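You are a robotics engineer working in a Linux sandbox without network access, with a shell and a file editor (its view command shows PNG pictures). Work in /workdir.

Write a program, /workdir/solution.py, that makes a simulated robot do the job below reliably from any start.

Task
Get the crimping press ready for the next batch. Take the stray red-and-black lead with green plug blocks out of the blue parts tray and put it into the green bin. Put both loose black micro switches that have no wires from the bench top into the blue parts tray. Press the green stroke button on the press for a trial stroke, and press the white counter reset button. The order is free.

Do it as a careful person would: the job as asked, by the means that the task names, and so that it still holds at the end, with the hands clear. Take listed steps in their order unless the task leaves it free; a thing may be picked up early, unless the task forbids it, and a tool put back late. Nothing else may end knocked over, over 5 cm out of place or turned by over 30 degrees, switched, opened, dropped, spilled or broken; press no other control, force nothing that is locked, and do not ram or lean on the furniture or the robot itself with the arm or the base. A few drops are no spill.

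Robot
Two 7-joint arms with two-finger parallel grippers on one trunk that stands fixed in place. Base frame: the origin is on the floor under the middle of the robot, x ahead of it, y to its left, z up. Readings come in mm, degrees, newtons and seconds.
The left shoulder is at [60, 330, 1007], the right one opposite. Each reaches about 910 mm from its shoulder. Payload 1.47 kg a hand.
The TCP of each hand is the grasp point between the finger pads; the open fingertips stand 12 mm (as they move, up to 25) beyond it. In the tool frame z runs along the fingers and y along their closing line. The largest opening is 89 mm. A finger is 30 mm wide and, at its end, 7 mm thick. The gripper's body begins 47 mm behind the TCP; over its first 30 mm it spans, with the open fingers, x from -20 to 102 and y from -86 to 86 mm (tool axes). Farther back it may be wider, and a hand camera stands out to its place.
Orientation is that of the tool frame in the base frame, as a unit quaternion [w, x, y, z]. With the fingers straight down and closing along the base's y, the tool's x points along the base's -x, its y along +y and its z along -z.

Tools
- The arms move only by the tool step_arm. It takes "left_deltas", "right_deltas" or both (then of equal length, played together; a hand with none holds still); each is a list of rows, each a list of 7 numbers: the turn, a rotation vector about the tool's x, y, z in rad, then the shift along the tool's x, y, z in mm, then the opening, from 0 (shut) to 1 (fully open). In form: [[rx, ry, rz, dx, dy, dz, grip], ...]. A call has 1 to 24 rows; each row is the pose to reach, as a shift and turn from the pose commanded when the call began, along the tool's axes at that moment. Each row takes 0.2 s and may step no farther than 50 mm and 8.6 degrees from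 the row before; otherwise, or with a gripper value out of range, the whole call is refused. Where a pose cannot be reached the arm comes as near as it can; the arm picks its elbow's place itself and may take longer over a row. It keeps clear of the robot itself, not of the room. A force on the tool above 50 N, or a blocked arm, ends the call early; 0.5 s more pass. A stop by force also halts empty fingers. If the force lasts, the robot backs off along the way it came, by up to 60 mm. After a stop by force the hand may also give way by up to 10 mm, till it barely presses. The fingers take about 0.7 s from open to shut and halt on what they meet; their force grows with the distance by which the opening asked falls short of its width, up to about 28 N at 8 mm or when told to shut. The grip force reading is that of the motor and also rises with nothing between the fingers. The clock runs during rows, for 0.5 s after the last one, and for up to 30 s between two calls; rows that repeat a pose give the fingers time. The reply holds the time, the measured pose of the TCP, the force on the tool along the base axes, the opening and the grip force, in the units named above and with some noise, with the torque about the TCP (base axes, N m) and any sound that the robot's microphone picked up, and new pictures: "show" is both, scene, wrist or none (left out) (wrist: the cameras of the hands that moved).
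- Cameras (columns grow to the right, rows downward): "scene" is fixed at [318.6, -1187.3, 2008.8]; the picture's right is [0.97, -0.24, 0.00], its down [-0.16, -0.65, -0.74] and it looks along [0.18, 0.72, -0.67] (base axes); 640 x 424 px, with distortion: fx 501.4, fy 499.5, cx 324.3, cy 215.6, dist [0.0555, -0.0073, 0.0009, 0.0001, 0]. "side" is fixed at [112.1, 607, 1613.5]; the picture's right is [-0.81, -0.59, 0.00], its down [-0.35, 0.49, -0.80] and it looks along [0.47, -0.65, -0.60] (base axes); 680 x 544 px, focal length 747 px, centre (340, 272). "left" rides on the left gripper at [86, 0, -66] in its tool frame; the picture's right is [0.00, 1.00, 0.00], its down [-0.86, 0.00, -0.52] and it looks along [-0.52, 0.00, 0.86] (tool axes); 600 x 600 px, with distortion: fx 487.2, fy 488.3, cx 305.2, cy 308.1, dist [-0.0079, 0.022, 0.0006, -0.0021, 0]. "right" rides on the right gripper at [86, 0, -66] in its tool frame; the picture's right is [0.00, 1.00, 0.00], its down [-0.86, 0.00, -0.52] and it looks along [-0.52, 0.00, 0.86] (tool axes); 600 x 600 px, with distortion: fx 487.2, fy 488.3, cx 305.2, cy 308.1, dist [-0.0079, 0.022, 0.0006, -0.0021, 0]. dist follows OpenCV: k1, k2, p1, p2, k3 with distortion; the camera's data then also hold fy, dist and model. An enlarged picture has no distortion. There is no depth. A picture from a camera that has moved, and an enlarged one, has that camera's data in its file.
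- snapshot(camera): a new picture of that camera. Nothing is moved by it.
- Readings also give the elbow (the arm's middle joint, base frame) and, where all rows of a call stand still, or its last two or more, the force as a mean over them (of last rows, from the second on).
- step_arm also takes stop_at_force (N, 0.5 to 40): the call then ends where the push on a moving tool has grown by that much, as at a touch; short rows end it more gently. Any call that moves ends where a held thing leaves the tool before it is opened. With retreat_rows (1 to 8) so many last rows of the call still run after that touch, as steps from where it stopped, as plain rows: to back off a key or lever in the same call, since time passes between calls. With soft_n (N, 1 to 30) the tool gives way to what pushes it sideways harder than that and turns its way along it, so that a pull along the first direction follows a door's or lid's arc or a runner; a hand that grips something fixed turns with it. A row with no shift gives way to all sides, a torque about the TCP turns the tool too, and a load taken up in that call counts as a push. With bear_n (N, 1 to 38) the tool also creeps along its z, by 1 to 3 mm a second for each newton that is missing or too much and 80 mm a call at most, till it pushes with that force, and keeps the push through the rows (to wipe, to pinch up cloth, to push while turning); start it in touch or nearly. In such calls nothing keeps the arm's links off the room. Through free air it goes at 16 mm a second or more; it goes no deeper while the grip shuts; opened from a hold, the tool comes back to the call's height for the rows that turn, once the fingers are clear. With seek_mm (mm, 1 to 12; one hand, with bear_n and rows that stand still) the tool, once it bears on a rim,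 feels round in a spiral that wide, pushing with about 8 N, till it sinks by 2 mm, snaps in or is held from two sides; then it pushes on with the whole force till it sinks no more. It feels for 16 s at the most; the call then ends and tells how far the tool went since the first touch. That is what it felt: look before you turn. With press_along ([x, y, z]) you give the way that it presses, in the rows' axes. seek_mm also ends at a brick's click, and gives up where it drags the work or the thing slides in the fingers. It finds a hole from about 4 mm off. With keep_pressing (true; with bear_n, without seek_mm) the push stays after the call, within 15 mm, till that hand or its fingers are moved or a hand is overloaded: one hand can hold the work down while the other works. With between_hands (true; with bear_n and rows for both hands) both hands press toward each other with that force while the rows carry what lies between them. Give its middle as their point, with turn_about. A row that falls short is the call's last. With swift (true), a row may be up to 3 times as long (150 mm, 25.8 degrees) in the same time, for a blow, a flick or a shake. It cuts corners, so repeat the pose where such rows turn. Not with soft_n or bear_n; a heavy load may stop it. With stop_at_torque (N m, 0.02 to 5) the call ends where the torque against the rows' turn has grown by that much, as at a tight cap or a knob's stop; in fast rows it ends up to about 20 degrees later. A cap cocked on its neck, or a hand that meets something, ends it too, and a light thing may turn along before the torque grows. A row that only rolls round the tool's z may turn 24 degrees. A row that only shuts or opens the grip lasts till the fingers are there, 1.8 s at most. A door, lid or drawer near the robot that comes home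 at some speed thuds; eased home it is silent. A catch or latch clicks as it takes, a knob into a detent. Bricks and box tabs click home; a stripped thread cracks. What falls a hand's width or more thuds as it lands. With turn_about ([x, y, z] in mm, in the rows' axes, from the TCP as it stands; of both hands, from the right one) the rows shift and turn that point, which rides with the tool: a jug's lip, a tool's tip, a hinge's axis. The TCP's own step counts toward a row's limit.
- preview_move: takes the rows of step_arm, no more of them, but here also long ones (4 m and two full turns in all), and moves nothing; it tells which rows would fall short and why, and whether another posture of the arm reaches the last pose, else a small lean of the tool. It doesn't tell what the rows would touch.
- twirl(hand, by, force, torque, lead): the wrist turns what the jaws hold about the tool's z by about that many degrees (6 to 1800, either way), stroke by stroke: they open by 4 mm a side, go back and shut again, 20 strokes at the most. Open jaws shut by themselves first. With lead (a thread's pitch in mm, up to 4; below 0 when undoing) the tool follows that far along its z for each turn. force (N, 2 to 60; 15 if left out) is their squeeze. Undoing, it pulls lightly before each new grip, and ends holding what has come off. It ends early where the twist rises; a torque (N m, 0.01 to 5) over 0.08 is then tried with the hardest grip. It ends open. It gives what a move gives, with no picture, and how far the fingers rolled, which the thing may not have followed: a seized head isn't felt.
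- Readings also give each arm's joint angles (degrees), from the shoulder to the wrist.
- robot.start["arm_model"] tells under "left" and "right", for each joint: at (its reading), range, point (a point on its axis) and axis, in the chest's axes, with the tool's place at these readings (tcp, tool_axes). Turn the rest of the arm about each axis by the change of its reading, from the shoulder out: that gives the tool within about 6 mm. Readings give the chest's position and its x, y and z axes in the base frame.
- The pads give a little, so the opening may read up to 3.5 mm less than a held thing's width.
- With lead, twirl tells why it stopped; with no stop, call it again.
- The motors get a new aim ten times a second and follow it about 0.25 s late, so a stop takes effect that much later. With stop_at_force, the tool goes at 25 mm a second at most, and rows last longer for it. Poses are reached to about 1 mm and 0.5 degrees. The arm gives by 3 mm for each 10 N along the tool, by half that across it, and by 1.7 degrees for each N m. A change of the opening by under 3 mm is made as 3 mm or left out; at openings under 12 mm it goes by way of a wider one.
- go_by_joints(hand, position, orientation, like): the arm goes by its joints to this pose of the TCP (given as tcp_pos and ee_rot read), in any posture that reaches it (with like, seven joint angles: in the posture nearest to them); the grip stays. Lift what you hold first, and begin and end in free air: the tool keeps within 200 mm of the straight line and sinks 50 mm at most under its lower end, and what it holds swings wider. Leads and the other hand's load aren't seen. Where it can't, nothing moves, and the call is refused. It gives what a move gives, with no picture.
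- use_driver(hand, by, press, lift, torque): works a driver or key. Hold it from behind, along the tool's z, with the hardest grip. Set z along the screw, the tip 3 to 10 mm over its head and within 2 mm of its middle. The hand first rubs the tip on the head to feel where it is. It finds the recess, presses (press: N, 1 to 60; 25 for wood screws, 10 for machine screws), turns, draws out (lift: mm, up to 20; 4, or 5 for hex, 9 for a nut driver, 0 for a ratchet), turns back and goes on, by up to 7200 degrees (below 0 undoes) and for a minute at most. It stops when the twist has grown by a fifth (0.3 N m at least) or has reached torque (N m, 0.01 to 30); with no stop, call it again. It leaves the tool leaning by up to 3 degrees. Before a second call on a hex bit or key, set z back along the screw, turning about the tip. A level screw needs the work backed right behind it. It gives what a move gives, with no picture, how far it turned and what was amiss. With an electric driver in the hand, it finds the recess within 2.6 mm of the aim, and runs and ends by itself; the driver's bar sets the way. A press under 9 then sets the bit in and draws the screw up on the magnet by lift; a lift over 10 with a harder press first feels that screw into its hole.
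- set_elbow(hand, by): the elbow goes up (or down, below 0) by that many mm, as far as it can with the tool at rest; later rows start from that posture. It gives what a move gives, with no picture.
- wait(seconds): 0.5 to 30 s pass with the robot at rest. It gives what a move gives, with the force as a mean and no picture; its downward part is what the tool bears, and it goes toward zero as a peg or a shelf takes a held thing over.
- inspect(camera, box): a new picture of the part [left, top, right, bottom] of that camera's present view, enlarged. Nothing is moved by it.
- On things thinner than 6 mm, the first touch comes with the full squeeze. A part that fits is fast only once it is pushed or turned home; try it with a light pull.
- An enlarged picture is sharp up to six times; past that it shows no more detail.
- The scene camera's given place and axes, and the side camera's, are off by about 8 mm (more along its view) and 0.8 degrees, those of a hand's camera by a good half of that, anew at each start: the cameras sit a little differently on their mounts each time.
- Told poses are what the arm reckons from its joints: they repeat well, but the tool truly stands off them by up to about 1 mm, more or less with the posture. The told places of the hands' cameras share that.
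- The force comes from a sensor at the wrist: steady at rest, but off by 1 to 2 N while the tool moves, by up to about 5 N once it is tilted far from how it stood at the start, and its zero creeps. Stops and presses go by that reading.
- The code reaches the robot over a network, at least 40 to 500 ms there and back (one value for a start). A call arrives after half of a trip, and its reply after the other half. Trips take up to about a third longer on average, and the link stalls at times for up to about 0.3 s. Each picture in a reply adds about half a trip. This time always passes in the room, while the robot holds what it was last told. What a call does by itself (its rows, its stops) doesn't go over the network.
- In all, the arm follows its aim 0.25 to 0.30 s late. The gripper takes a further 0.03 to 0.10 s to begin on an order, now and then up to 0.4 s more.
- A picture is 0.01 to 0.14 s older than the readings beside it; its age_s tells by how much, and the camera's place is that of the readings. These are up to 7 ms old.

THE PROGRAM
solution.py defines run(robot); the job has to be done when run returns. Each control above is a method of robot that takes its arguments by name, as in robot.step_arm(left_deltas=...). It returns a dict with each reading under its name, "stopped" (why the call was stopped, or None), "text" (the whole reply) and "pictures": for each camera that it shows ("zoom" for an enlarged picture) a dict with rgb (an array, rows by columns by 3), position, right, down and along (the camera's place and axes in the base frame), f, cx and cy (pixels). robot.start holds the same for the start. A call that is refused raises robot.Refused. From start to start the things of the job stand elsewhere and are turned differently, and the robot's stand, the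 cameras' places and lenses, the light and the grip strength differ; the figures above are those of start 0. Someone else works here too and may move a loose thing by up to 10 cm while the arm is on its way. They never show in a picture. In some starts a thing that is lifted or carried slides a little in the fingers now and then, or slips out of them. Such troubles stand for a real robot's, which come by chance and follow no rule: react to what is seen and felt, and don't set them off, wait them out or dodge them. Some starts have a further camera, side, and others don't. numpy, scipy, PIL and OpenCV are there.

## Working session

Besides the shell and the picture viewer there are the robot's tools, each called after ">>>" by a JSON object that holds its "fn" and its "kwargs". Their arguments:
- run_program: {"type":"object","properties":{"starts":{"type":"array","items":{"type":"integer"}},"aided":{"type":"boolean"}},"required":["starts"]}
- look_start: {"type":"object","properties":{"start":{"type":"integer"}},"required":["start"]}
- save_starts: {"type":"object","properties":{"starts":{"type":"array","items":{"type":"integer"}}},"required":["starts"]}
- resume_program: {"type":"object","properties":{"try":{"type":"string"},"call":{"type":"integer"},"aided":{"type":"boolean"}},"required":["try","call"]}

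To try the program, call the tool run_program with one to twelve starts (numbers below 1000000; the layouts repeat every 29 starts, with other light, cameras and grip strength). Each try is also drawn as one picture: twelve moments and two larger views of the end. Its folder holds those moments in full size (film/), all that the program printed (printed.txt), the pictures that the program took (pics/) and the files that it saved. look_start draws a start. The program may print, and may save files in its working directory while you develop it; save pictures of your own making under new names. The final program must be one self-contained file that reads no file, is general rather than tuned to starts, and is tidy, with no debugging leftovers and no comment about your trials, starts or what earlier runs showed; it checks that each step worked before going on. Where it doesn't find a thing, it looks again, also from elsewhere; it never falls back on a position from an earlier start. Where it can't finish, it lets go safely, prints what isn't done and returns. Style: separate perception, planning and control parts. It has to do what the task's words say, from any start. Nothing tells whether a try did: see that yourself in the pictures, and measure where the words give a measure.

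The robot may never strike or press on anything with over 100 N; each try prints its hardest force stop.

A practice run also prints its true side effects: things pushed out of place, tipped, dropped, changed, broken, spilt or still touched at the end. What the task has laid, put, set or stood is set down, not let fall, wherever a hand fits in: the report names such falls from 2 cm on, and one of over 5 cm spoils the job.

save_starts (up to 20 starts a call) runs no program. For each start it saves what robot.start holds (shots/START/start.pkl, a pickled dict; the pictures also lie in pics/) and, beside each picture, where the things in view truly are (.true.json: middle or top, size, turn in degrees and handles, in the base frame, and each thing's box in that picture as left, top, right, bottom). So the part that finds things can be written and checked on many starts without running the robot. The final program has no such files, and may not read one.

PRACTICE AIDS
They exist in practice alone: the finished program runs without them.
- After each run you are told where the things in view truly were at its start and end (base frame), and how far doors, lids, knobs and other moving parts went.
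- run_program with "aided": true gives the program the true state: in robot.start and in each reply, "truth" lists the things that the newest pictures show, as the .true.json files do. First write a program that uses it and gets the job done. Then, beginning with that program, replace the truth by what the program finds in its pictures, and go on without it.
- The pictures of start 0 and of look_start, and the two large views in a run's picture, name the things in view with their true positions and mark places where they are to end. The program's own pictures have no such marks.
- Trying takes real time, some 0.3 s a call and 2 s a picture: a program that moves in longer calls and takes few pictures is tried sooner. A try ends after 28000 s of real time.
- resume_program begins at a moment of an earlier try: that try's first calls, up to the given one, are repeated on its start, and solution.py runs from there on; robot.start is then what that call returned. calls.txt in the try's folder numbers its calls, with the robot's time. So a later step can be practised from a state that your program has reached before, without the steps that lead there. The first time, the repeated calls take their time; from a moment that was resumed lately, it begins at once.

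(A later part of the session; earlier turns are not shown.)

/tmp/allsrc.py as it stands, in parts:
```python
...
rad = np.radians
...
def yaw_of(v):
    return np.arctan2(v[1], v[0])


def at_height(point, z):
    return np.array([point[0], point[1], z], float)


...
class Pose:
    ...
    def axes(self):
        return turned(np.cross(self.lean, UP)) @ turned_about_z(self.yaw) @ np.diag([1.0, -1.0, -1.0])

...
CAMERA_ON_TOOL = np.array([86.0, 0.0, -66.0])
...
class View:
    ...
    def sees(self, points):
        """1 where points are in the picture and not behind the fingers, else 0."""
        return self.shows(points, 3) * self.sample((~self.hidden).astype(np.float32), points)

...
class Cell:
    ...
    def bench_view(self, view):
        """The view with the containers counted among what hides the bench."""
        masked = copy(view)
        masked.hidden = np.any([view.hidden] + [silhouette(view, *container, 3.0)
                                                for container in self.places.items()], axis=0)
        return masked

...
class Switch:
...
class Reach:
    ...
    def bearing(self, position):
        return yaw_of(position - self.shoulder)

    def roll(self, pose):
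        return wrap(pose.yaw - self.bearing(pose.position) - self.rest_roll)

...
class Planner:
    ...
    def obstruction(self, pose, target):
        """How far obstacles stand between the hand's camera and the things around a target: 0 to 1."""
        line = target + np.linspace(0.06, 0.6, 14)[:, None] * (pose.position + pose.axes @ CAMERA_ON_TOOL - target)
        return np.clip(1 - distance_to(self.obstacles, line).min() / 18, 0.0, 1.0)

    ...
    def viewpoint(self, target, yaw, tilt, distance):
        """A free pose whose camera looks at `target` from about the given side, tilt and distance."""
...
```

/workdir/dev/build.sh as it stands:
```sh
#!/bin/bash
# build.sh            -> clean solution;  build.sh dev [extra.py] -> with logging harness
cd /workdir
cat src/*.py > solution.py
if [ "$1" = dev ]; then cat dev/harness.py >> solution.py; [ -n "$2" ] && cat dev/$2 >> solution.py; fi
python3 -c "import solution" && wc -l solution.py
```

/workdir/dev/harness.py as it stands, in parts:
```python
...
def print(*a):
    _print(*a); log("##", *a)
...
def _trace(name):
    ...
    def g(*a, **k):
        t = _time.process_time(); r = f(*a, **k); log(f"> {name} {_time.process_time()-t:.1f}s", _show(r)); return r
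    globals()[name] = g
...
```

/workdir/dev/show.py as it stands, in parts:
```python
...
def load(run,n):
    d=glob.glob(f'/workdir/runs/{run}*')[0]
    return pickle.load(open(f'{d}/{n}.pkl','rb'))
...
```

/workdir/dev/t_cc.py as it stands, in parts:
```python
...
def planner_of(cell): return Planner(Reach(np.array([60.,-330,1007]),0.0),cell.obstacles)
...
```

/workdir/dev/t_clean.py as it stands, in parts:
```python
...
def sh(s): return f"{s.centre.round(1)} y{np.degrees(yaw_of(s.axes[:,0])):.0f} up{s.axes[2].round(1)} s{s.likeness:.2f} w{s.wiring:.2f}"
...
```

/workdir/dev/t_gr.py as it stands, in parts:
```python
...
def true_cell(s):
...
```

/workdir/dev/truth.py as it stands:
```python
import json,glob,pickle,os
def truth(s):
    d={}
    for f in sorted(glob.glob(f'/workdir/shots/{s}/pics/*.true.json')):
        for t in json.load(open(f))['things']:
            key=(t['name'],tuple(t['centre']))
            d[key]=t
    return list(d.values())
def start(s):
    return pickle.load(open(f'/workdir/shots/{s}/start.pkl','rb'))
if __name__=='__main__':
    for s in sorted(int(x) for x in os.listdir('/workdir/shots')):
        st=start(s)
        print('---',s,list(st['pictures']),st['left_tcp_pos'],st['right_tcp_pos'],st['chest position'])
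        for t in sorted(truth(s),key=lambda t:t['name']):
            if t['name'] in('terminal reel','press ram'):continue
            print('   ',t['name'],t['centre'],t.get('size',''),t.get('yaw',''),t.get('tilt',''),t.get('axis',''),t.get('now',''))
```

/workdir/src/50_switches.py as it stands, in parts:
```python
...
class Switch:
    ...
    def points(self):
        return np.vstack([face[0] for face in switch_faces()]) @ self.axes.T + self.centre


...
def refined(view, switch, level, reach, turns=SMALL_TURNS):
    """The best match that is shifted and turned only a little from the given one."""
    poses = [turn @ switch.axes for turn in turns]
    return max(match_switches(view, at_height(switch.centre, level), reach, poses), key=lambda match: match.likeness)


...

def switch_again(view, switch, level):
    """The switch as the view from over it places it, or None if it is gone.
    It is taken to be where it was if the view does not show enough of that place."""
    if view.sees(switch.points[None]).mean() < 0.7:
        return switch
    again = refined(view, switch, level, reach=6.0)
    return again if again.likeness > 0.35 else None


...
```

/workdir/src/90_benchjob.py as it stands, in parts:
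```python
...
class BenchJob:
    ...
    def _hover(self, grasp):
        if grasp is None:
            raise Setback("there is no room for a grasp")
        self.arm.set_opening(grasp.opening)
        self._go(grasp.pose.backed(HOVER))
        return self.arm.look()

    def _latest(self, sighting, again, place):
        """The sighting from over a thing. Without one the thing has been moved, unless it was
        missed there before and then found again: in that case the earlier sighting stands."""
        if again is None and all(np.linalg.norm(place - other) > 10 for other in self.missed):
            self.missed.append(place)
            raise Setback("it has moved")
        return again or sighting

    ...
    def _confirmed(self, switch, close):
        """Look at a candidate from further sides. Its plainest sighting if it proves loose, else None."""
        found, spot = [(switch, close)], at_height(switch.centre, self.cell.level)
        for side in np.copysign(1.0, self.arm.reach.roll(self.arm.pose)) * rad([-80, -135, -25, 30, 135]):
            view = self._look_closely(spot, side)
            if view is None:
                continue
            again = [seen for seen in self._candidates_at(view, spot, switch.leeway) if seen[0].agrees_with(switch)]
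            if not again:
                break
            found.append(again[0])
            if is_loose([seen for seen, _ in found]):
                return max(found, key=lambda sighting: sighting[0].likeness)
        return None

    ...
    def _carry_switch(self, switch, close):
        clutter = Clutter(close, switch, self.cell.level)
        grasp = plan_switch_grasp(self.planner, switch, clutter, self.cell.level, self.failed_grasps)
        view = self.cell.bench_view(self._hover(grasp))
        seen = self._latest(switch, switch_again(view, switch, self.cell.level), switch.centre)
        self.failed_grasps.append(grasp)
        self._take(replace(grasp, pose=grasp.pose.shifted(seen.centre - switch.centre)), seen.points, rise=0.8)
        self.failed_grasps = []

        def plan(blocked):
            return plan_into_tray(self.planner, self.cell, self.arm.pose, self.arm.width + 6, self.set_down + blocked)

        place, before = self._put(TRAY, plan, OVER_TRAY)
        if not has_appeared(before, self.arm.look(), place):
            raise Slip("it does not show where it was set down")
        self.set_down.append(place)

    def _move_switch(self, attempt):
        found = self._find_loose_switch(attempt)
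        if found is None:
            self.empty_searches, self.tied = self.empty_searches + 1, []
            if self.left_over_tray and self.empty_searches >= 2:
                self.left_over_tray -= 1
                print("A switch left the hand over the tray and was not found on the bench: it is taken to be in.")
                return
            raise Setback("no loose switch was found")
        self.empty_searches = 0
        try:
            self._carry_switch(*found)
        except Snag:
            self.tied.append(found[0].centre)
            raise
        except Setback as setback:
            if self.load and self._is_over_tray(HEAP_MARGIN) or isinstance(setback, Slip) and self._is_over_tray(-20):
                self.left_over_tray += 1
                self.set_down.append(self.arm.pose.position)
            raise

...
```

```bash
cd /workdir; python - <<'EOF'
def sub(f,a,b):
    s=open(f).read(); assert s.count(a)==1,(f,a); open(f,'w').write(s.replace(a,b))
f='src/50_switches.py'
sub(f,'''def switch_again(view, switch, level):
    """The switch as the view from over it places it, or None if it is gone.
    It is taken to be where it was if the view does not show enough of that place."""
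    if view.sees(switch.points[None]).mean() < 0.7:
        return switch
    again = refined(view, switch, level, reach=6.0)
    return again if again.likeness > 0.35 else None
''','''def switch_again(view, switch, cell):
    """The switch as the view from over it places it, or None if it is gone.
    It is taken to be where it was if the view may not show enough of that place."""
    again = refined(view, switch, cell.level, reach=6.0)
    if again.likeness > 0.35:
        return again
    return switch if cell.bench_view(view).sees(switch.points[None]).mean() < 0.8 else None
''')
f='src/90_benchjob.py'
sub(f,'''        view = self.cell.bench_view(self._hover(grasp))
        seen = self._latest(switch, switch_again(view, switch, self.cell.level), switch.centre)
''','''        seen = self._latest(switch, switch_again(self._hover(grasp), switch, self.cell), switch.centre)
''')
sub(f,'''            if view is None:
                continue
            again = [seen''','''            if view is None or any(np.linalg.norm(view.origin - earlier.origin) < 40 for _, earlier in found):
                continue
            again = [seen''')
sub(f,'''            if self.left_over_tray and self.empty_searches >= 2:''','''            if self.left_over_tray and (self.empty_searches >= 2 or attempt == self.ATTEMPTS - 1):''')
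EOF
cd dev; cat > t_vp.py <<'EOF'
from t_gr import *
for s in range(29):
    cell,sw=true_cell(s); P=planner_of(cell)
    for w in sw:
        spot=at_height(w.centre,750); r=[]
        cam=lambda p:p.position+p.axes@CAMERA_ON_TOOL
        for first in (90,):
            p0=P.viewpoint(spot,P.reach.bearing(spot)+rad(first),rad(22),360); got=[p0]
            for side in np.copysign(1.0,P.reach.roll(p0))*rad([-80,-135,-25,30,135]):
                p=P.viewpoint(spot,P.reach.bearing(spot)+side,rad(22),360)
                if p and all(np.linalg.norm(cam(p)-cam(q))>40 for q in got): got.append(p)
            r.append([(round(np.degrees(yaw_of(cam(p)-spot))),round(float(P.obstruction(p,spot)),1)) for p in got])
        if len(r[0])<5 or any(o for _,o in r[0]): print(s,w.centre,r)
EOF
time python t_vp.py; cat /tmp/fp?.log
```

```text
real	1m1.515s
user	0m43.670s
sys	0m0.068s
```

```bash
cd /workdir; sed -i 's/_time.process_time(); r = f/_time.process_time(); r = f/' dev/harness.py; dev/build.sh dev; python -c "import ast;ast.parse(open('solution.py').read())"
```

```text
2000 solution.py
```

>>> {"fn": "run_program", "kwargs": {"starts": [240,246,207], "aided": true}}

```text
start 240: the program ran to its end; ended at 1270 s after 483 calls; force stops 1, the hardest at 50 N; side effects: none; picture: runs/031_start240/film.png
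truly, at the start (base frame, mm): ferrite of the front lead middle [677.0, -21.0, 822.0], turned -72.0 degrees; parts bin middle [452.0, -551.0, 812.0], turned -59.0 degrees; spare micro switch middle [425.0, -103.0, 753.0], turned -26.0 degrees; parts tray middle [705.0, 11.0, 790.0], turned -78.0 degrees; spare micro switch middle [436.0, 1.0, 758.0], turned -94.0 degrees; stroke button middle [560.0, 248.0, 1128.0], slid to -0.0 (shut 0.0, open 4.0); counter reset button middle [560.0, 298.0, 1128.0], slid to -0.0 (shut 0.0, open 4.0); press power switch middle [556.0, 349.0, 1128.0], turned to 90.0 degrees (shut 0.0, open 90.0); terminal reel middle [519.0, 350.0, 1500.0], turned to 0.0 degrees (shut -190.0, open 360.0); press ram middle [569.0, 287.0, 944.0], slid to 0.0 (shut 0.0, open 30.0)
truly, at the end (base frame, mm): ferrite of the front lead middle [458.0, -551.0, 761.0], turned -160.0 degrees; parts bin middle [452.0, -551.0, 812.0], turned -59.0 degrees; spare micro switch middle [686.0, -48.0, 818.0], turned -26.0 degrees; parts tray middle [705.0, 11.0, 790.0], turned -78.0 degrees; spare micro switch middle [635.0, 56.0, 818.0], turned -156.0 degrees; stroke button middle [560.0, 248.0, 1128.0], slid to -0.0 (shut 0.0, open 4.0); counter reset button middle [560.0, 298.0, 1128.0], slid to -0.0 (shut 0.0, open 4.0); press power switch middle [556.0, 349.0, 1128.0], turned to 90.0 degrees (shut 0.0, open 90.0); terminal reel middle [519.0, 350.0, 1500.0], turned to 0.0 degrees (shut -190.0, open 360.0); press ram middle [569.0, 287.0, 944.0], slid to 0.0 (shut 0.0, open 30.0); check sheet middle [646.0, 465.0, 951.0], turned -92.0 degrees
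truly, parts that move: stroke button slides from 0 (shut) to 4 (open) mm: -0 at the start, -0 to 4 on the way, -0 at the end; counter reset button slides from 0 (shut) to 4 (open) mm: -0 at the start, -0 to 4 on the way, -0 at the end; press power switch turns from 0 (shut) to 90 (open) degrees: 90 at the start, 90 to 90 on the way, 90 at the end; terminal reel turns from -190 (shut) to 360 (open) degrees: 0 at the start, 0 to 0 on the way, 0 at the end; press ram slides from 0 (shut) to 30 (open) mm: 0 at the start, 0 to 0 on the way, 0 at the end; spent carrier strip turns from -25 (shut) to 40 (open) degrees: -23.7 at the start, -23.7 to -23.7 on the way, -23.7 at the end; ninth switch lever turns from 0 (shut) to 16 (open) degrees: -0 at the start, -0 to -0 on the way, -0 at the end; seventh switch lever turns from 0 (shut) to 16 (open) degrees: -0 at the start, -0 to -0 on the way, -0 at the end
switch: no loose switch was found
switch: no loose switch was found
switch: it slipped out of the fingers
switch: it has moved
The press is ready.

start 246: the program ran to its end; ended at 338 s after 162 calls; force stops 0; side effects: none; picture: runs/031_start246/film.png
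truly, at the start (base frame, mm): ferrite of the front lead middle [726.0, -68.0, 822.0], turned -70.0 degrees; parts bin middle [527.0, -433.0, 812.0], turned -31.0 degrees; spare micro switch middle [545.0, -259.0, 753.0], turned 16.0 degrees; parts tray middle [755.0, -39.0, 790.0], turned -78.0 degrees; spare micro switch middle [424.0, -93.0, 753.0], turned 26.0 degrees; stroke button middle [610.0, 198.0, 1128.0], slid to -0.0 (shut 0.0, open 4.0); counter reset button middle [610.0, 248.0, 1128.0], slid to -0.0 (shut 0.0, open 4.0); press power switch middle [606.0, 299.0, 1128.0], turned to 90.0 degrees (shut 0.0, open 90.0); terminal reel middle [569.0, 300.0, 1500.0], turned to 0.0 degrees (shut -190.0, open 360.0)
truly, at the end (base frame, mm): ferrite of the front lead middle [529.0, -435.0, 761.0], turned -133.0 degrees; parts bin middle [527.0, -433.0, 813.0], turned -31.0 degrees; spare micro switch middle [713.0, -133.0, 818.0], turned 24.0 degrees; parts tray middle [755.0, -39.0, 790.0], turned -78.0 degrees; spare micro switch middle [687.0, -27.0, 818.0], turned 26.0 degrees; stroke button middle [610.0, 198.0, 1128.0], slid to -0.0 (shut 0.0, open 4.0); counter reset button middle [610.0, 248.0, 1128.0], slid to -0.0 (shut 0.0, open 4.0); press power switch middle [606.0, 299.0, 1128.0], turned to 90.0 degrees (shut 0.0, open 90.0); terminal reel middle [569.0, 300.0, 1500.0], turned to 0.0 degrees (shut -190.0, open 360.0)
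truly, parts that move: stroke button slides from 0 (shut) to 4 (open) mm: -0 at the start, -0 to 4 on the way, -0 at the end; counter reset button slides from 0 (shut) to 4 (open) mm: -0 at the start, -0 to 4 on the way, -0 at the end; press power switch turns from 0 (shut) to 90 (open) degrees: 90 at the start, 90 to 90 on the way, 90 at the end; terminal reel turns from -190 (shut) to 360 (open) degrees: 0 at the start, 0 to 0 on the way, 0 at the end; press ram slides from 0 (shut) to 30 (open) mm: 0 at the start, 0 to 0 on the way, 0 at the end; sixteenth switch lever turns from 0 (shut) to 16 (open) degrees: -0 at the start, -0 to -0 on the way, -0 at the end; spent carrier strip turns from -25 (shut) to 40 (open) degrees: -23.7 at the start, -23.7 to -23.7 on the way, -23.7 at the end; ninth switch lever turns from 0 (shut) to 16 (open) degrees: -0 at the start, -0 to -0 on the way, -0 at the end
The press is ready.

start 207: the program ran to its end; ended at 327 s after 162 calls; force stops 0; side effects: none; picture: runs/031_start207/film.png
truly, at the start (base frame, mm): ferrite of the front lead middle [675.0, -68.0, 822.0], turned -72.0 degrees; parts bin middle [516.0, -402.0, 812.0], turned 7.0 degrees; spare micro switch middle [405.0, -195.0, 753.0], turned 20.0 degrees; parts tray middle [704.0, -39.0, 790.0], turned -78.0 degrees; spare micro switch middle [398.0, -269.0, 753.0], turned -153.0 degrees; stroke button middle [560.0, 198.0, 1128.0], slid to -0.0 (shut 0.0, open 4.0); counter reset button middle [560.0, 248.0, 1128.0], slid to -0.0 (shut 0.0, open 4.0); press power switch middle [556.0, 299.0, 1128.0], turned to 90.0 degrees (shut 0.0, open 90.0); terminal reel middle [519.0, 300.0, 1500.0], turned to 0.0 degrees (shut -190.0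, open 360.0); press ram middle [569.0, 237.0, 944.0], slid to 0.0 (shut 0.0, open 30.0)
truly, at the end (base frame, mm): ferrite of the front lead middle [514.0, -405.0, 761.0], turned 85.0 degrees; parts bin middle [516.0, -402.0, 813.0], turned 7.0 degrees; spare micro switch middle [690.0, -128.0, 818.0], turned 19.0 degrees; parts tray middle [704.0, -39.0, 790.0], turned -78.0 degrees; spare micro switch middle [669.0, -83.0, 818.0], turned -147.0 degrees; stroke button middle [560.0, 198.0, 1128.0], slid to -0.0 (shut 0.0, open 4.0); counter reset button middle [560.0, 248.0, 1128.0], slid to -0.0 (shut 0.0, open 4.0); press power switch middle [556.0, 299.0, 1128.0], turned to 90.0 degrees (shut 0.0, open 90.0); terminal reel middle [519.0, 300.0, 1500.0], turned to 0.0 degrees (shut -190.0, open 360.0); plug block middle [459.0, -318.0, 761.0], turned 107.0 degrees; plug block middle [475.0, -332.0, 758.0], turned 133.0 degrees; black wire middle [489.0, -361.0, 758.0]; red wire middle [502.0, -364.0, 758.0]; press ram middle [569.0, 237.0, 944.0], slid to 0.0 (shut 0.0, open 30.0); black wire middle [501.0, -443.0, 759.0]; red wire middle [505.0, -447.0, 758.0]
truly, parts that move: stroke button slides from 0 (shut) to 4 (open) mm: -0 at the start, -0 to 4 on the way, -0 at the end; counter reset button slides from 0 (shut) to 4 (open) mm: -0 at the start, -0 to 4 on the way, -0 at the end; press power switch turns from 0 (shut) to 90 (open) degrees: 90 at the start, 90 to 90 on the way, 90 at the end; terminal reel turns from -190 (shut) to 360 (open) degrees: 0 at the start, 0 to 0 on the way, 0 at the end; press ram slides from 0 (shut) to 30 (open) mm: 0 at the start, 0 to 0 on the way, 0 at the end; spent carrier strip turns from -25 (shut) to 40 (open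) degrees: -23.7 at the start, -23.7 to -23.7 on the way, -23.7 at the end; ninth switch lever turns from 0 (shut) to 16 (open) degrees: -0 at the start, -0 to -0 on the way, -0 at the end; seventh switch lever turns from 0 (shut) to 16 (open) degrees: -0 at the start, -0 to -0 on the way, -0 at the end
The press is ready.
```

```bash
cd /workdir; L=runs/031_start240/log.txt; grep -n "^##\|plan_switch_grasp\|switch_again\|busy_spots" $L | cut -c1-260; echo; grep -n "switches_near" $L | grep "\[43[0-9]" | cut -c1-330; cat /tmp/fp?.log
```

```text
106:> busy_spots 4.7s [[408.5 -70.  743.8]; [ 469.5 -106.   743.8]; [ 422.5 -102.   743.8]; [439.5   1.  743.8]; [478.5 117.  743.8]; [492.5  56.  743.8]]25
127:> plan_switch_grasp 1.6s [ 425.7 -103.6  768.3] y334 lean[0. 0.] o32.3 w20.3
131:> switch_again 0.0s [ 425.3 -103.2  747. ] y-26 up[0. 0. 1.] s0.65 w1.00
254:## switch: no loose switch was found
278:> busy_spots 5.1s [[406.5 -66.  743.8]; [ 467.5 -107.   743.8]; [371.5 124.  743.8]; [483.5 117.  743.8]; [453.5  94.  743.8]; [494.5  55.  743.8]]27
453:## switch: no loose switch was found
475:> busy_spots 3.7s [[ 468.5 -106.   743.8]; [406.5 -66.  743.8]; [481.5 116.  743.8]; [374.5 124.  743.8]; [494.5  56.  743.8]; [453.5  91.  743.8]]24
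559:> plan_switch_grasp 1.1s [436.3  -0.2 768.3] y88 lean[0. 0.] o32.9 w20.9
563:> switch_again 0.0s [434.7  -0.2 752.4] y-94 up[ 0. -1. -1.] s0.58 w1.00
586:## switch: it slipped out of the fingers
608:> busy_spots 3.8s [[ 467.5 -107.   743.8]; [406.5 -66.  743.8]; [377.5 128.  743.8]; [348.5  23.  743.8]; [455.5  91.  743.8]; [501.5  96.  743.8]]26
641:> plan_switch_grasp 13.5s [493.5  89.5 772.8] y182 lean[30.   1.1] o39.1 w27.1
646:> switch_again 0.3s None
647:## switch: it has moved
674:> busy_spots 4.0s [[ 467.5 -105.   743.8]; [407.5 -66.  743.8]; [372.5 124.  743.8]; [497.5  92.  743.8]; [453.5  94.  743.8]; [494.5  56.  743.8]]25
705:> plan_switch_grasp 15.0s [485.7  87.7 770.1] y199 lean[7.6 2.6] o35.3 w28.3
712:> switch_again 0.0s [501.1  97.2 748.8] y151 up[-0. -0.  1.] s0.46 w1.00
744:## The press is ready.

162:> switches_near 5.5s [[433.5  -0.2 751.5] y-104 up[ 0. -0. -1.] s0.69 w0.00; [449.9   5.  747.1] y-88 up[ 0.  0. -1.] s0.42 w0.82]2
170:> switches_near 3.1s [[435.9  -0.2 752.4] y-93 up[ 0. -1. -1.] s0.60 w0.02]1
394:> switches_near 3.7s [[444.9  64.6 748.8] y-110 up[ 0.  0. -1.] s0.71 w0.87; [435.7  60.2 755.2] y168 up[1. 1. 0.] s0.36 w0.11]2
509:> switches_near 2.9s [[435.3   0.6 751.6] y-94 up[-0. -0. -1.] s0.60 w0.03]1
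514:> switches_near 2.4s [[433.7  -0.2 751.5] y-104 up[ 0. -0. -1.] s0.66 w0.02]1
550:> switches_near 2.7s [[451.9   6.2 747.1] y-90 up[ 0.  0. -1.] s0.69 w0.87; [436.7   1.4 751.7] y-95 up[ 0. -0. -1.] s0.60 w0.01]2
556:> switches_near 2.3s [[436.3  -0.2 752.4] y-94 up[ 0. -1. -1.] s0.60 w0.02]1
030_start240 94 93
021_start225 92 83
025_start1 62 50
025_start27 66 69
030_start246 82 79
025_start21 64 60
025_start5 70 70
Traceback (most recent call last):
  File "/workdir/dev/t_fp.py", line 18, in <module>
    for n,v,cell,spot in all_zooms(run):
                         ~~~~~~~~~^^^^^
  File "/workdir/dev/t_fp.py", line 12, in all_zooms
    cell,mount,sv=cell_clean(run)
                  ~~~~~~~~~~^^^^^
  File "/workdir/dev/t_cc.py", line 17, in cell_clean
    pickle.dump(dict(press=(panel.press.origin,panel.press.yaw),level=level,places={k:(p.origin,p.yaw) for k,p in pl.items()}),open(c,'wb'))
                            ^^^^^^^^^^^
AttributeError: 'NoneType' object has no attribute 'press'
```

```bash
cd /workdir; L=runs/031_start240/log.txt; sed -n '556,590p' $L | cut -c1-220; echo ...; sed -n '622,650p' $L | cut -c1-260; echo ...; sed -n '686,744p' $L | cut -c1-260
```

```text
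> switches_near 2.3s [[436.3  -0.2 752.4] y-94 up[ 0. -1. -1.] s0.60 w0.02]1
> has_arrived 0.1s False
> switches_near 3.0s [[451.1   4.6 747.1] y-90 up[ 0.  0. -1.] s0.67 w0.92; [452.7  35.8 747. ] y-112 up[0. 0. 1.] s0.53 w0.84]2
> plan_switch_grasp 1.1s [436.3  -0.2 768.3] y88 lean[0. 0.] o32.9 w20.9
  r t917 n3 [483.2 -35.9 998.2] y-39 l9 m0.4 [ 24   6  15 105 -11  67  82] F [ 0.  -0.3  0.1] w32.8 e [ 129 -284 1293]  
  r t922 n20 [436.4  -0.6 828.2] y88 l0 m0.4 [ 19  18  23 120 -10  44 -40] F [ 0.2 -1.2  0.1] w32.8 e [ 183 -266 1271]  
  look 163
> switch_again 0.0s [434.7  -0.2 752.4] y-94 up[ 0. -1. -1.] s0.58 w1.00
  r t924 n3 [434.6   0.2 786.2] y88 l0 m0.5 [ 20  23  22 121 -14  38 -37] F [ 0.4 -0.8  0.6] w32.8 e [ 204 -257 1257]  
  r t926 n24 [435.3   0.1 780.7] y88 l0 m22.9 [ 20  24  21 121 -14  37 -37] F [ 0.  -1.2  1.1] w32.8 e [ 206 -255 1255]  STOP
  r t928 n3 [435.3   0.3 781.7] y88 l0 m0.2 [ 20  24  21 121 -14  37 -37] F [ 0.4 -0.6  0.2] w32.8 e [ 206 -256 1256]  
  r t930 n7 [437.    2.3 789.1] y88 l0 m7.9 [ 20  23  22 121 -14  38 -37] F [0.5 0.  5.9] w6.7 e [ 203 -257 1258]  stopped in row 5 (right hand): the force on the tool passed its limit at 50 N (the readings are from afte
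  r t932 n7 [435.8   0.6 801.1] y88 l0 m2.9 [ 20  21  22 121 -13  40 -38] F [ 0.6 -0.8  0.3] w6.7 e [ 196 -260 1262]  
  r t933 n2 [433.8   0.2 828.6] y88 l0 m1.1 [ 19  18  24 121 -10  43 -39] F [ 0.4 -0.6  0.2] w6.7 e [ 181 -267 1272]  
> plan_into_tray 0.1s [676.8   5.5 833.7] y88 lean[0. 0.]
  r t935 n2 [434.   -0.7 891.9] y88 l0 m0.9 [ 17  11  25 117  -6  53 -42] F [ 0.4 -0.7  0.1] w6.7 e [ 152 -278 1285]  
  r t937 n6 [676.6   4.7 890.5] y88 l0 m1.4 [ 22  58  17  43 -15  80 -55] F [ 0.4 -0.5 -0.2] w6.7 e [ 310 -214 1120]  
  r t938 n1 [677.2   5.6 877.8] y88 l0 m1.2 [ 22  58  17  45 -15  78 -55] F [ 0.6 -0.6  0.3] w6.7 e [ 310 -215 1119]  
  look 164
> is_still_there 0.3s True
  r t940 n1 [677.3   5.8 876.3] y88 l0 m0.8 [ 22  59  17  43 -14  80 -55] F [ 0.7 -0.6  0.4] w6.7 e [ 312 -213 1114]  
  r t942 n6 [676.2   5.2 855.1] y88 l0 m5.4 [ 21  58  17  49 -15  75 -54] F [ 0.6 -0.7  0.8] w6.7 e [ 311 -217 1120]  STOP
  r t943 n2 [677.3   5.6 877. ] y88 l0 m0.6 [ 22  59  17  44 -14  79 -55] F [ 0.9 -0.9  0.4] w6.7 e [ 312 -214 1116]  
  r t946 n7 [ 679.7   13.6 1096.1] y58 l18 m1.2 [ 20  41  16  45  -6  78 -27] F [ 0.2 -0.7 -0.3] w6.7 e [ 270 -238 1197]  
  look 165
> find_container 0.2s None
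  r t950 n11 [ 615.8   -2.5 1075.2] y128 l17 m0.8 [  5  25  31  74  -4  69 -96] F [ 0.3 -1.1 -0.4] w6.7 e [ 222 -289 1253]  
  look 166
> find_container 0.2s None
  r t953 n22 [ 637.   -18.9 1111.5] y66 l20 m116.8 [ 13  22  19  72  -6  67 -34] F [ 0.4 -0.5 -0.7] w0.0 e [ 208 -278 1260] thud, thud stopped in row 11 (right hand): the held thing left the tool; the commanded pose is n
## switch: it slipped out of the fingers
  r t955 n3 [ 637.2  -19.1 1111.8] y66 l20 m0.4 [ 13  22  19  72  -6  67 -34] F [ 0.6 -0.9 -0.9] w6.1 e [ 208 -278 1260]  
  r t957 n3 [ 637.1  -19.1 1111.7] y66 l20 m0.1 [ 13  22  19  72  -6  67 -34] F [ 0.7 -0.8 -0.8] w88.7 e [ 208 -278 1260]  
  r t961 n13 [ 359.  -329.6 1156.8] y-0 l0 m1.0 [ -6 -31   4 114   2  97  -2] F [ 0.7 -0.7  0.2] w88.7 e [ -47 -315 1284]  
  r t966 n20 [ 389.4    9.4 1117.5] y130 l9 m2.0 [ 26   0  15  93   9  88 -89] F [ 0.8 -1.2  0.4] w88.7 e [  97 -296 1300]  
...
  look 178
  zoom 179 [377.5 128.  743.8]
> switches_near 2.8s [[371.5 120.8 747. ] y-106 up[0. 0. 1.] s0.58 w0.86]1
> has_arrived 0.1s False
  zoom 180 [348.5  23.  743.8]
> switches_near 1.8s []0
  zoom 181 [455.5  91.  743.8]
> switches_near 2.8s [[453.9  95.8 747. ] y-110 up[0. 0. 1.] s0.43 w0.96]1
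> has_arrived 0.1s False
  zoom 182 [501.5  96.  743.8]
> switches_near 2.7s [[497.5  91.2 748.5] y153 up[-0.  0.  1.] s0.67 w0.03]1
> has_arrived 0.1s True
  r t1043 n22 [ 434.2   91.4 1002.6] y16 l15 m0.7 [ 62  12 -10  98 -13  64  41] F [ 0.8 -1.1 -0.3] w88.7 e [ 121 -234 1282]  
  r t1046 n9 [ 476.6   63.8 1003.1] y-36 l23 m1.0 [ 69  12 -20 101 -20  59  95] F [ 0.3 -0.3 -0.1] w88.7 e [ 116 -234 1283]  
  look 183
  zoom 184 [497.5  91.2 743.8]
> switches_near 2.6s [[493.5  96.  747. ] y152 up[0. 0. 1.] s0.66 w0.25]1
> has_arrived 0.1s True
> switches_near 4.1s [[497.5  91.2 748.5] y153 up[-0.  0.  1.] s0.67 w0.03; [469.1  64.4 747.1] y-96 up[ 0.  0. -1.] s0.46 w0.90; [496.7  58.4 747. ] y-82 up[0. 0. 1.] s0.35 w0.69]3
> plan_switch_grasp 13.5s [493.5  89.5 772.8] y182 lean[30.   1.1] o39.1 w27.1
  r t1069 n3 [ 476.5   63.8 1003.1] y-36 l23 m0.3 [ 69  12 -20 101 -20  59  95] F [ 0.4 -0.4  0. ] w38.9 e [ 116 -234 1283]  
  r t1075 n22 [468.2  79.4 883.9] y109 l28 m1.1 [ 55  17  -5 115 -37  37 -31] F [ 0.6 -0.5 -0.5] w38.9 e [ 142 -220 1271]  
  r t1078 n11 [463.6  88.6 824.6] y-178 l30 m1.2 [ 50  23  -1 117 -51  27 -89] F [ 0.2 -0.7 -0.5] w38.9 e [ 166 -204 1255]  
  look 185
> switch_again 0.3s None
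## switch: it has moved
  r t1080 n2 [450.1  88.4 847.2] y-178 l30 m1.5 [ 50  19   1 119 -49  30 -90] F [ 0.6 -0.6 -0.6] w38.9 e [ 153 -217 1266]  
  r t1082 n6 [450.4  88.5 958.8] y-178 l30 m0.3 [  48    9    6  115  -36   42 -105] F [ 0.3 -0.5 -0.6] w38.9 e [ 120 -256 1289]  
  r t1084 n3 [450.4  88.7 958.6] y-178 l30 m0.3 [  48    9    6  115  -36   42 -105] F [ 0.3 -0.5 -0.8] w88.4 e [ 120 -256 1289]  
...
  r t1159 n1 [ 458.2 -172.5  999.9] y-61 l9 m1.1 [ 11 -10  14 122  -7  67  89] F [ 0.6 -0.5  0.5] w88.4 e [  57 -318 1304]  
  r t1161 n6 [395.5  59.9 998. ] y-35 l9 m1.1 [ 26   8  29 103 -14  70  94] F [ 0.7 -0.4  0. ] w88.4 e [ 128 -269 1290]  
  r t1162 n1 [422.7  89.9 999.8] y-34 l9 m1.1 [ 28  17  29  93 -18  73  96] F [ 0.7 -0.5  0.4] w88.4 e [ 161 -246 1274]  
  look 197
  zoom 198 [372.5 124.  743.8]
> switches_near 1.9s [[372.9 120.  747. ] y-106 up[0. 0. 1.] s0.70 w0.94]1
> has_arrived 0.1s False
  zoom 199 [497.5  92.  743.8]
> switches_near 1.8s [[491.9  95.2 747. ] y154 up[0. 0. 1.] s0.70 w0.14; [495.5  72.8 755.2] y-110 up[1. 1. 0.] s0.44 w0.12; [480.3  97.2 755.2] y-96 up[1. 1. 0.] s0.34 w0.73]3
> has_arrived 0.1s True
> has_arrived 0.1s False
> has_arrived 0.1s False
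  r t1174 n22 [410.5  95.3 993.2] y95 l16 m0.6 [  9   5  41 113   1  48 -46] F [ 0.8 -1.7 -0.7] w88.4 e [ 119 -285 1295]  
  r t1175 n5 [409.1  96.4 991.8] y124 l20 m0.9 [  7   3  42 116   8  43 -81] F [ 1.  -1.7 -0.5] w88.4 e [ 109 -289 1298]  
  look 200
  zoom 201 [491.9  95.2 743.8]
> switches_near 2.6s [[497.1  94.4 748.8] y153 up[-0. -0.  1.] s0.71 w0.02]1
> has_arrived 0.1s True
> switches_near 4.1s [[497.1  94.4 748.8] y153 up[-0. -0.  1.] s0.71 w0.02; [471.1  66.  747.1] y-94 up[ 0.  0. -1.] s0.46 w0.87; [497.9  60.  747. ] y-84 up[0. 0. 1.] s0.40 w0.88]3
> plan_switch_grasp 15.0s [485.7  87.7 770.1] y199 lean[7.6 2.6] o35.3 w28.3
  r t1200 n3 [409.   96.5 991.9] y124 l20 m0.3 [  7   3  42 116   8  43 -81] F [ 0.8 -1.8 -0.6] w34.8 e [ 109 -289 1298]  
  r t1206 n21 [ 358.6 -330.1 1157.5] y-0 l0 m1.3 [-25 -33  16 114   9  98 -10] F [ 1.  -1.2  0.4] w34.8 e [ -41 -267 1280]  
> untwist [-25. -33.  16. 114.   9.  98. -10.] [ -0. -31.   0. 114.  -0.  97.   0.] [ 358.7 -330.3 1157.8] 
  r t1212 n22 [447.8 -24.9 918. ] y145 l6 m2.2 [  32    4    7  122   -3   48 -104] F [ 0.7 -0.9  0. ] w34.8 e [ 118 -286 1296]  
  r t1215 n8 [477.6  85.2 829.7] y-161 l8 m0.8 [  33   28   14  106  -15   40 -143] F [ 0.5 -0.9 -0.3] w34.8 e [ 205 -220 1242]  
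  look 202
> switch_again 0.0s [501.1  97.2 748.8] y151 up[-0. -0.  1.] s0.46 w1.00
  r t1217 n3 [487.6  90.9 788.4] y-162 l8 m1.3 [  34   34   12  103  -18   37 -141] F [ 1.1 -0.6  0.4] w34.8 e [ 225 -204 1221]  
  r t1218 n1 [487.5  88.8 788.6] y-161 l8 m1.1 [  34   34   13  104  -17   36 -142] F [ 0.6 -1.   0. ] w34.8 e [ 224 -207 1222]  
  r t1219 n1 [487.1  89.9 787.3] y-161 l8 m0.7 [  34   34   13  104  -17   36 -142] F [ 0.2 -0.8  0. ] w34.8 e [ 225 -206 1221]  
  r t1222 n24 [488.1  90.1 782.1] y-161 l8 m22.6 [  36   35   11  104  -16   36 -142] F [ 0.1 -1.4  1. ] w34.8 e [ 224 -200 1219]  STOP
  r t1223 n3 [488.  90. 783.] y-161 l8 m0.2 [  36   34   11  104  -16   36 -142] F [ 0.4 -1.4 -0.1] w34.8 e [ 224 -200 1219]  
  r t1225 n6 [488.1  90.1 782.7] y-161 l8 m0.3 [  36   35   11  104  -16   36 -142] F [ 0.5 -1.2  0.1] w28.4 e [ 224 -200 1219]  
  r t1228 n8 [486.1  89.2 797. ] y-161 l8 m0.6 [  35   33   11  104  -16   38 -143] F [ 0.4 -1.2 -0.2] w28.4 e [ 219 -205 1226]  
  r t1229 n3 [481.2  87.6 829.1] y-162 l8 m0.7 [  35   29   12  105  -15   41 -143] F [ 0.5 -1.1 -0.3] w28.4 e [ 206 -216 1240]  
> plan_into_tray 0.1s [635.6  55.2 833.1] y-117 lean[0. 0.]
  r t1231 n2 [452.3  59.7 891.1] y-162 l8 m0.6 [  32   16   15  112  -11   46 -145] F [ 0.7 -1.  -0.3] w28.4 e [ 163 -250 1275]  
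  r t1236 n22 [522.5  46.8 891.5] y51 l4 m0.9 [ 45  25  -7  97   2  54 -13] F [ 0.7 -1.2  0.1] w28.4 e [ 185 -212 1250]  
  r t1242 n22 [593.1  34.9 891. ] y-97 l1 m0.5 [ 55  42 -31  75  21  68 120] F [ 0.6 -1.   0.1] w28.4 e [ 214 -157 1194]  
  r t1243 n3 [602.5  32.4 891.6] y-117 l0 m0.7 [ 56  45 -35  71  26  71 137] F [ 0.9 -1.2  0.5] w28.4 e [ 219 -149 1182]  
  r t1245 n1 [635.   55.4 875.9] y-116 l0 m0.7 [ 49  57 -32  52  27  77 140] F [ 0.7 -1.4  0.3] w28.4 e [ 258 -146 1131]  
  look 203
> is_still_there 0.3s True
  r t1247 n1 [636.1  55.2 876.8] y-116 l0 m0.8 [ 49  57 -32  51  27  78 140] F [ 0.4 -1.   0.2] w28.4 e [ 260 -146 1129]  
  r t1248 n1 [636.   55.2 875.7] y-116 l0 m0.6 [ 49  57 -32  52  27  78 140] F [ 0.7 -1.1  0.2] w28.4 e [ 259 -146 1129]  
  r t1251 n6 [635.7  55.1 848.6] y-117 l0 m0.8 [ 49  58 -32  54  28  74 140] F [ 0.6 -1.   0.2] w28.4 e [ 259 -142 1125]  
  r t1253 n23 [635.5  55.  840.8] y-117 l0 m19.7 [ 49  58 -32  55  28  73 140] F [ 0.8 -1.3  0.9] w28.4 e [ 259 -141 1123]  STOP
  r t1255 n3 [635.5  55.  840.8] y-117 l0 m0.2 [ 49  58 -32  55  28  73 140] F [ 0.5 -1.2  0.6] w28.4 e [ 259 -141 1123]  
  r t1256 n3 [635.5  55.  840.9] y-116 l0 m0.8 [ 49  58 -32  55  28  73 139] F [ 0.6 -1.2  0.5] w34.8 e [ 259 -141 1123]  
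  r t1258 n6 [635.4  54.6 851.4] y-116 l0 m0.6 [ 49  58 -32  54  28  74 139] F [ 0.6 -1.2  0.5] w34.8 e [ 258 -143 1126]  
  r t1260 n2 [635.5  54.9 875.7] y-117 l0 m0.9 [ 48  57 -32  51  27  78 140] F [ 0.5 -1.5  0.1] w34.8 e [ 260 -146 1129]  
  look 204
> appeared_at [641.2, 66.3, 818.2]
> has_appeared 0.0s True
  r t1261 n2 [635.6  55.6 901.1] y-117 l0 m0.8 [ 47  57 -32  47  26  82 141] F [ 0.9 -0.8  0.3] w34.8 e [ 263 -151 1130]  
  r t1263 n3 [627.8  49.8 958.6] y-117 l0 m0.6 [ 46  54 -32  42  25  89 142] F [ 0.6 -0.9  0.1] w34.8 e [ 263 -160 1142]  
  r t1267 n17 [ 360.4 -330.6 1156.9] y0 l0 m0.8 [ 59 -43 -33 113 -22 104  28] F [ 0.6 -0.9  0.3] w34.8 e [   0 -488 1252]  
> untwist [ 59. -43. -33. 113. -22. 104.  28.] [  0. -31.  -0. 114.   0.  97.  -0.] [ 360.9 -330.6 1156.5] 
## The press is ready.
```

```bash
cd /workdir/dev; cat > t_fp2.py <<'EOF'
from t_cc import *
from truth import truth
for f in sorted(glob.glob('/tmp/fp_*.pkl')):
    run=f[8:-4]; R=pickle.load(open(f,'rb')); T=[np.array(t['centre']) for t in truth(int(run.split('start')[1])%29) if t['name']=='spare micro switch']
    print('==',run,[t[:2] for t in T])
    S=[(r,Switch(r['centre'],r['axes'],r['likeness'],r['wiring'])) for r in R]
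    for r,s in sorted(S,key=lambda x:round(x[1].centre[0]/15)*1000+x[1].centre[1]):
        if s.may_be_loose and not r['fer'] and all(np.linalg.norm((s.centre-t)[:2])>8 for t in T):
            print('  ',r['n'],round(np.degrees(r['az'])),sh(s),'BARE' if s.is_bare else '')
EOF
python t_fp2.py
```

```text
== 021_start225 [array([492., -53.]), array([ 428., -205.])]
   342 34 [487.4 -15.8 758.3] y116 up[0.7 0.8 0. ] s0.64 w0.07 BARE
   217 -54 [487.4 -15.  758.3] y118 up[0.7 0.8 0. ] s0.59 w0.70 
   441 112 [488.6 -15.9 758.3] y116 up[0.7 0.8 0. ] s0.60 w0.33 BARE
   417 128 [488.8 -15.7 758.3] y118 up[0.7 0.8 0. ] s0.73 w0.66 
   363 42 [488.5 -15.4 758.3] y116 up[0.7 0.8 0. ] s0.65 w0.01 BARE
   252 -55 [488.3 -14.8 758.3] y116 up[0.7 0.8 0. ] s0.56 w0.63 
   261 -73 [513.9  59.1 757.1] y-98 up[0. 1. 0.] s0.46 w0.93 
   221 -88 [560.9   1.1 758.3] y96 up[0.7 0.8 0. ] s0.57 w0.00 BARE
   230 -89 [560.3  15.2 757.1] y-80 up[0. 1. 0.] s0.51 w0.93 
   238 -75 [560.6  15.6 757.1] y-86 up[0. 1. 0.] s0.57 w0.95 
   230 -89 [559.5  26.4 757.1] y90 up[0. 1. 0.] s0.44 w0.52 
   248 -74 [562.7   1.8 758.3] y102 up[0.7 0.8 0. ] s0.55 w0.16 BARE
   297 -108 [ 715.7 -463.7  756. ] y90 up[-1.   0.3  0. ] s0.50 w0.96 
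   453 96 [ 749.  -456.9  758.3] y-86 up[0.7 0.8 0. ] s0.44 w0.97 
== 025_start1 [array([528., -50.]), array([ 529., -223.])]
   67 -90 [554.8  11.5 764. ] y-88 up[0. 1. 0.] s0.56 w0.91 
   120 -77 [ 573.4 -218.9  757. ] y108 up[0. 0. 1.] s0.72 w0.11 BARE
   122 93 [ 573.4 -217.7  757. ] y108 up[0. 0. 1.] s0.72 w0.06 BARE
   40 -78 [ 594.8 -227.5  757. ] y124 up[0. 0. 1.] s0.74 w0.10 BARE
   42 92 [ 595.2 -225.9  757. ] y124 up[0. 0. 1.] s0.70 w0.06 BARE
== 025_start21 [array([ 675., -261.]), array([425., -76.])]
   82 -52 [ 519.9 -109.9  757.5] y-60 up[0. 0. 1.] s0.67 w0.30 BARE
   82 -52 [527.5 -89.9 761.2] y-25 up[-0.   0.4 -0.9] s0.63 w0.01 BARE
   135 108 [527.7 -89.5 762.3] y-16 up[ 0.4  0.3 -0.9] s0.67 w0.18 BARE
   45 -79 [543.7 -39.3 757.6] y20 up[ 0.  0. -1.] s0.73 w0.00 BARE
   47 112 [543.3 -38.9 757.6] y20 up[ 0.  0. -1.] s0.75 w0.01 BARE
   66 76 [558.3 -32.3 757.6] y22 up[ 0.  0. -1.] s0.72 w0.01 BARE
   68 -49 [559.1 -31.9 757.6] y22 up[ 0.  0. -1.] s0.73 w0.00 BARE
   60 -43 [557.3  21.1 764.5] y-82 up[0. 1. 0.] s0.49 w0.97 
   153 55 [556.1  21.7 764.5] y-82 up[0. 1. 0.] s0.46 w0.96 
== 025_start27 [array([442., -85.]), array([ 452., -331.])]
   109 78 [501.4 -27.4 759. ] y-92 up[0.7 0.8 0. ] s0.45 w0.57 
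   60 111 [505.2 -72.4 750.8] y-110 up[0. 0. 1.] s0.63 w0.61 
   144 60 [505.  -72.2 750.8] y-112 up[0. 0. 1.] s0.67 w0.62 
   148 -59 [505.  -72.2 750.8] y-108 up[0. 0. 1.] s0.64 w0.37 
   58 -50 [504.8 -72.  750.8] y-108 up[0. 0. 1.] s0.65 w0.33 BARE
   117 9 [505.2 -72.  750.8] y-110 up[0. 0. 1.] s0.58 w0.12 BARE
   144 60 [514.2 -54.2 759. ] y70 up[0.7 0.8 0. ] s0.47 w0.47 
   45 -83 [533.8  48.  759. ] y86 up[0.7 0.8 0. ] s0.45 w0.89 
   51 -77 [561.4 -32.  757.8] y-84 up[0. 1. 0.] s0.60 w0.93 
   65 -77 [562.8 -48.6 759. ] y94 up[0.7 0.8 0. ] s0.50 w0.00 BARE
   51 -77 [563.8 -47.6 759. ] y98 up[0.7 0.8 0. ] s0.49 w0.00 BARE
   83 -106 [ 716.4 -513.6  756.7] y90 up[-1.   0.3  0. ] s0.49 w0.93 
== 025_start5 [array([450., 175.]), array([ 537., -194.])]
   187 141 [487.  173.6 754.1] y-91 up[-0.   0.4  0.9] s0.64 w0.47 
   165 -56 [487.1 174.1 755.3] y-88 up[0.  0.5 0.8] s0.59 w0.09 BARE
   193 -57 [487.  174.4 755.5] y-87 up[-0.   0.5  0.8] s0.56 w0.37 
   193 -57 [497.8 154.4 750.2] y-92 up[ 0.  0. -1.] s0.68 w0.23 BARE
   110 -32 [497.7 154.5 750.2] y-92 up[ 0.  0. -1.] s0.68 w0.59 
   157 -53 [497.9 154.5 750.2] y-92 up[ 0.  0. -1.] s0.71 w0.38 
   108 -176 [498.9 155.3 750.2] y-92 up[ 0.  0. -1.] s0.60 w0.03 BARE
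   113 146 [487.9 174.5 755.3] y-88 up[0.  0.5 0.8] s0.59 w0.60 
   114 144 [487.9 174.7 754.9] y-88 up[-0.1  0.5  0.9] s0.62 w0.62 
   52 126 [516.9 142.9 753.7] y-4 up[-0.1  0.3  0.9] s0.60 w0.34 BARE
   50 32 [516.5 143.3 752.6] y-4 up[-0.   0.2  1. ] s0.67 w0.00 BARE
   78 85 [518.5 134.3 750.1] y2 up[0. 0. 1.] s0.60 w0.02 BARE
   116 151 [561.5 140.7 750.2] y-84 up[ 0.  0. -1.] s0.66 w0.59 
   152 -62 [559.9 151.3 758.3] y106 up[0.7 0.8 0. ] s0.46 w0.26 BARE
   71 -91 [556.5 163.5 757.1] y-88 up[0. 1. 0.] s0.55 w0.94 
   152 -62 [557.9 165.7 757.1] y-86 up[0. 1. 0.] s0.52 w0.93 
   71 -91 [556.1 175.1 757.1] y88 up[0. 1. 0.] s0.44 w0.42 
   175 -89 [ 717.9 -314.1  756. ] y86 up[-1.   0.3  0. ] s0.47 w0.67 
   171 -87 [ 718.1 -313.9  756. ] y88 up[-1.   0.3  0. ] s0.47 w0.49 
   125 108 [ 750.7 -288.3  758.3] y-90 up[0.7 0.8 0. ] s0.46 w0.85 
== 030_start240 [array([ 425., -103.]), array([431.,   3.])]
   406 110 [465.2  66.8 754.1] y-98 up[0. 1. 0.] s0.45 w0.96 
   233 -79 [482.1 103.8 755.3] y86 up[0.7 0.8 0. ] s0.46 w0.92 
   254 -97 [508.3   2.  755.3] y90 up[0.7 0.8 0. ] s0.54 w0.06 BARE
   565 -106 [508.4   3.  755.3] y86 up[0.7 0.8 0. ] s0.50 w0.35 
   242 -70 [513.    3.  755.3] y104 up[0.7 0.8 0. ] s0.52 w0.16 BARE
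   582 -70 [512.4   3.3 755.3] y102 up[0.7 0.8 0. ] s0.53 w0.09 BARE
   267 -63 [512.9   3.8 755.3] y106 up[0.7 0.8 0. ] s0.50 w0.00 BARE
   254 -97 [507.5  17.2 754.1] y-84 up[0. 1. 0.] s0.51 w0.94 
   242 -70 [510.6  17.4 754.1] y-84 up[0. 1. 0.] s0.59 w0.90 
   257 -26 [511.9  22.4 754.1] y-82 up[0. 1. 0.] s0.53 w0.92 
   326 -102 [ 665.9 -462.2  753. ] y90 up[-1.   0.3  0. ] s0.49 w0.86 
   604 -136 [ 698.9 -459.3  754.1] y100 up[0. 1. 0.] s0.48 w0.02 BARE
   317 -103 [ 699.4 -459.1  755.3] y92 up[0.7 0.8 0. ] s0.49 w0.01 BARE
== 030_start246 [array([ 545., -259.]), array([424., -93.])]
   243 125 [475.4  -2.7 763.8] y-120 up[ 0.2 -0.5 -0.9] s0.72 w0.61 
   487 142 [ 527.4 -285.8  765. ] y-120 up[0. 1. 0.] s0.48 w0.01 BARE
   484 86 [ 527.7 -285.8  765. ] y-120 up[0. 1. 0.] s0.48 w0.15 BARE
   480 6 [ 527.2 -285.8  765. ] y-118 up[0. 1. 0.] s0.52 w0.02 BARE
   370 -103 [559.5 -49.3 766.2] y84 up[0.7 0.8 0. ] s0.53 w0.41 
   649 -77 [561.8 -48.6 766.2] y94 up[0.7 0.8 0. ] s0.52 w0.00 BARE
   380 -78 [561.  -33.6 765. ] y-84 up[0. 1. 0.] s0.57 w0.94 
   357 -60 [561.8 -33.2 765. ] y-86 up[0. 1. 0.] s0.47 w0.91 
   395 -35 [560.5 -29.8 765. ] y-82 up[0. 1. 0.] s0.53 w0.94 
   341 -80 [563.  -47.9 766.2] y98 up[0.7 0.8 0. ] s0.50 w0.00 BARE
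   380 -78 [563.4 -47.6 766.2] y102 up[0.7 0.8 0. ] s0.47 w0.00 BARE
   169 -106 [ 716.6 -512.3  763.9] y90 up[-1.   0.3  0. ] s0.47 w0.91 
   280 96 [ 748.5 -505.9  766.2] y-88 up[0.7 0.8 0. ] s0.44 w0.97 
```

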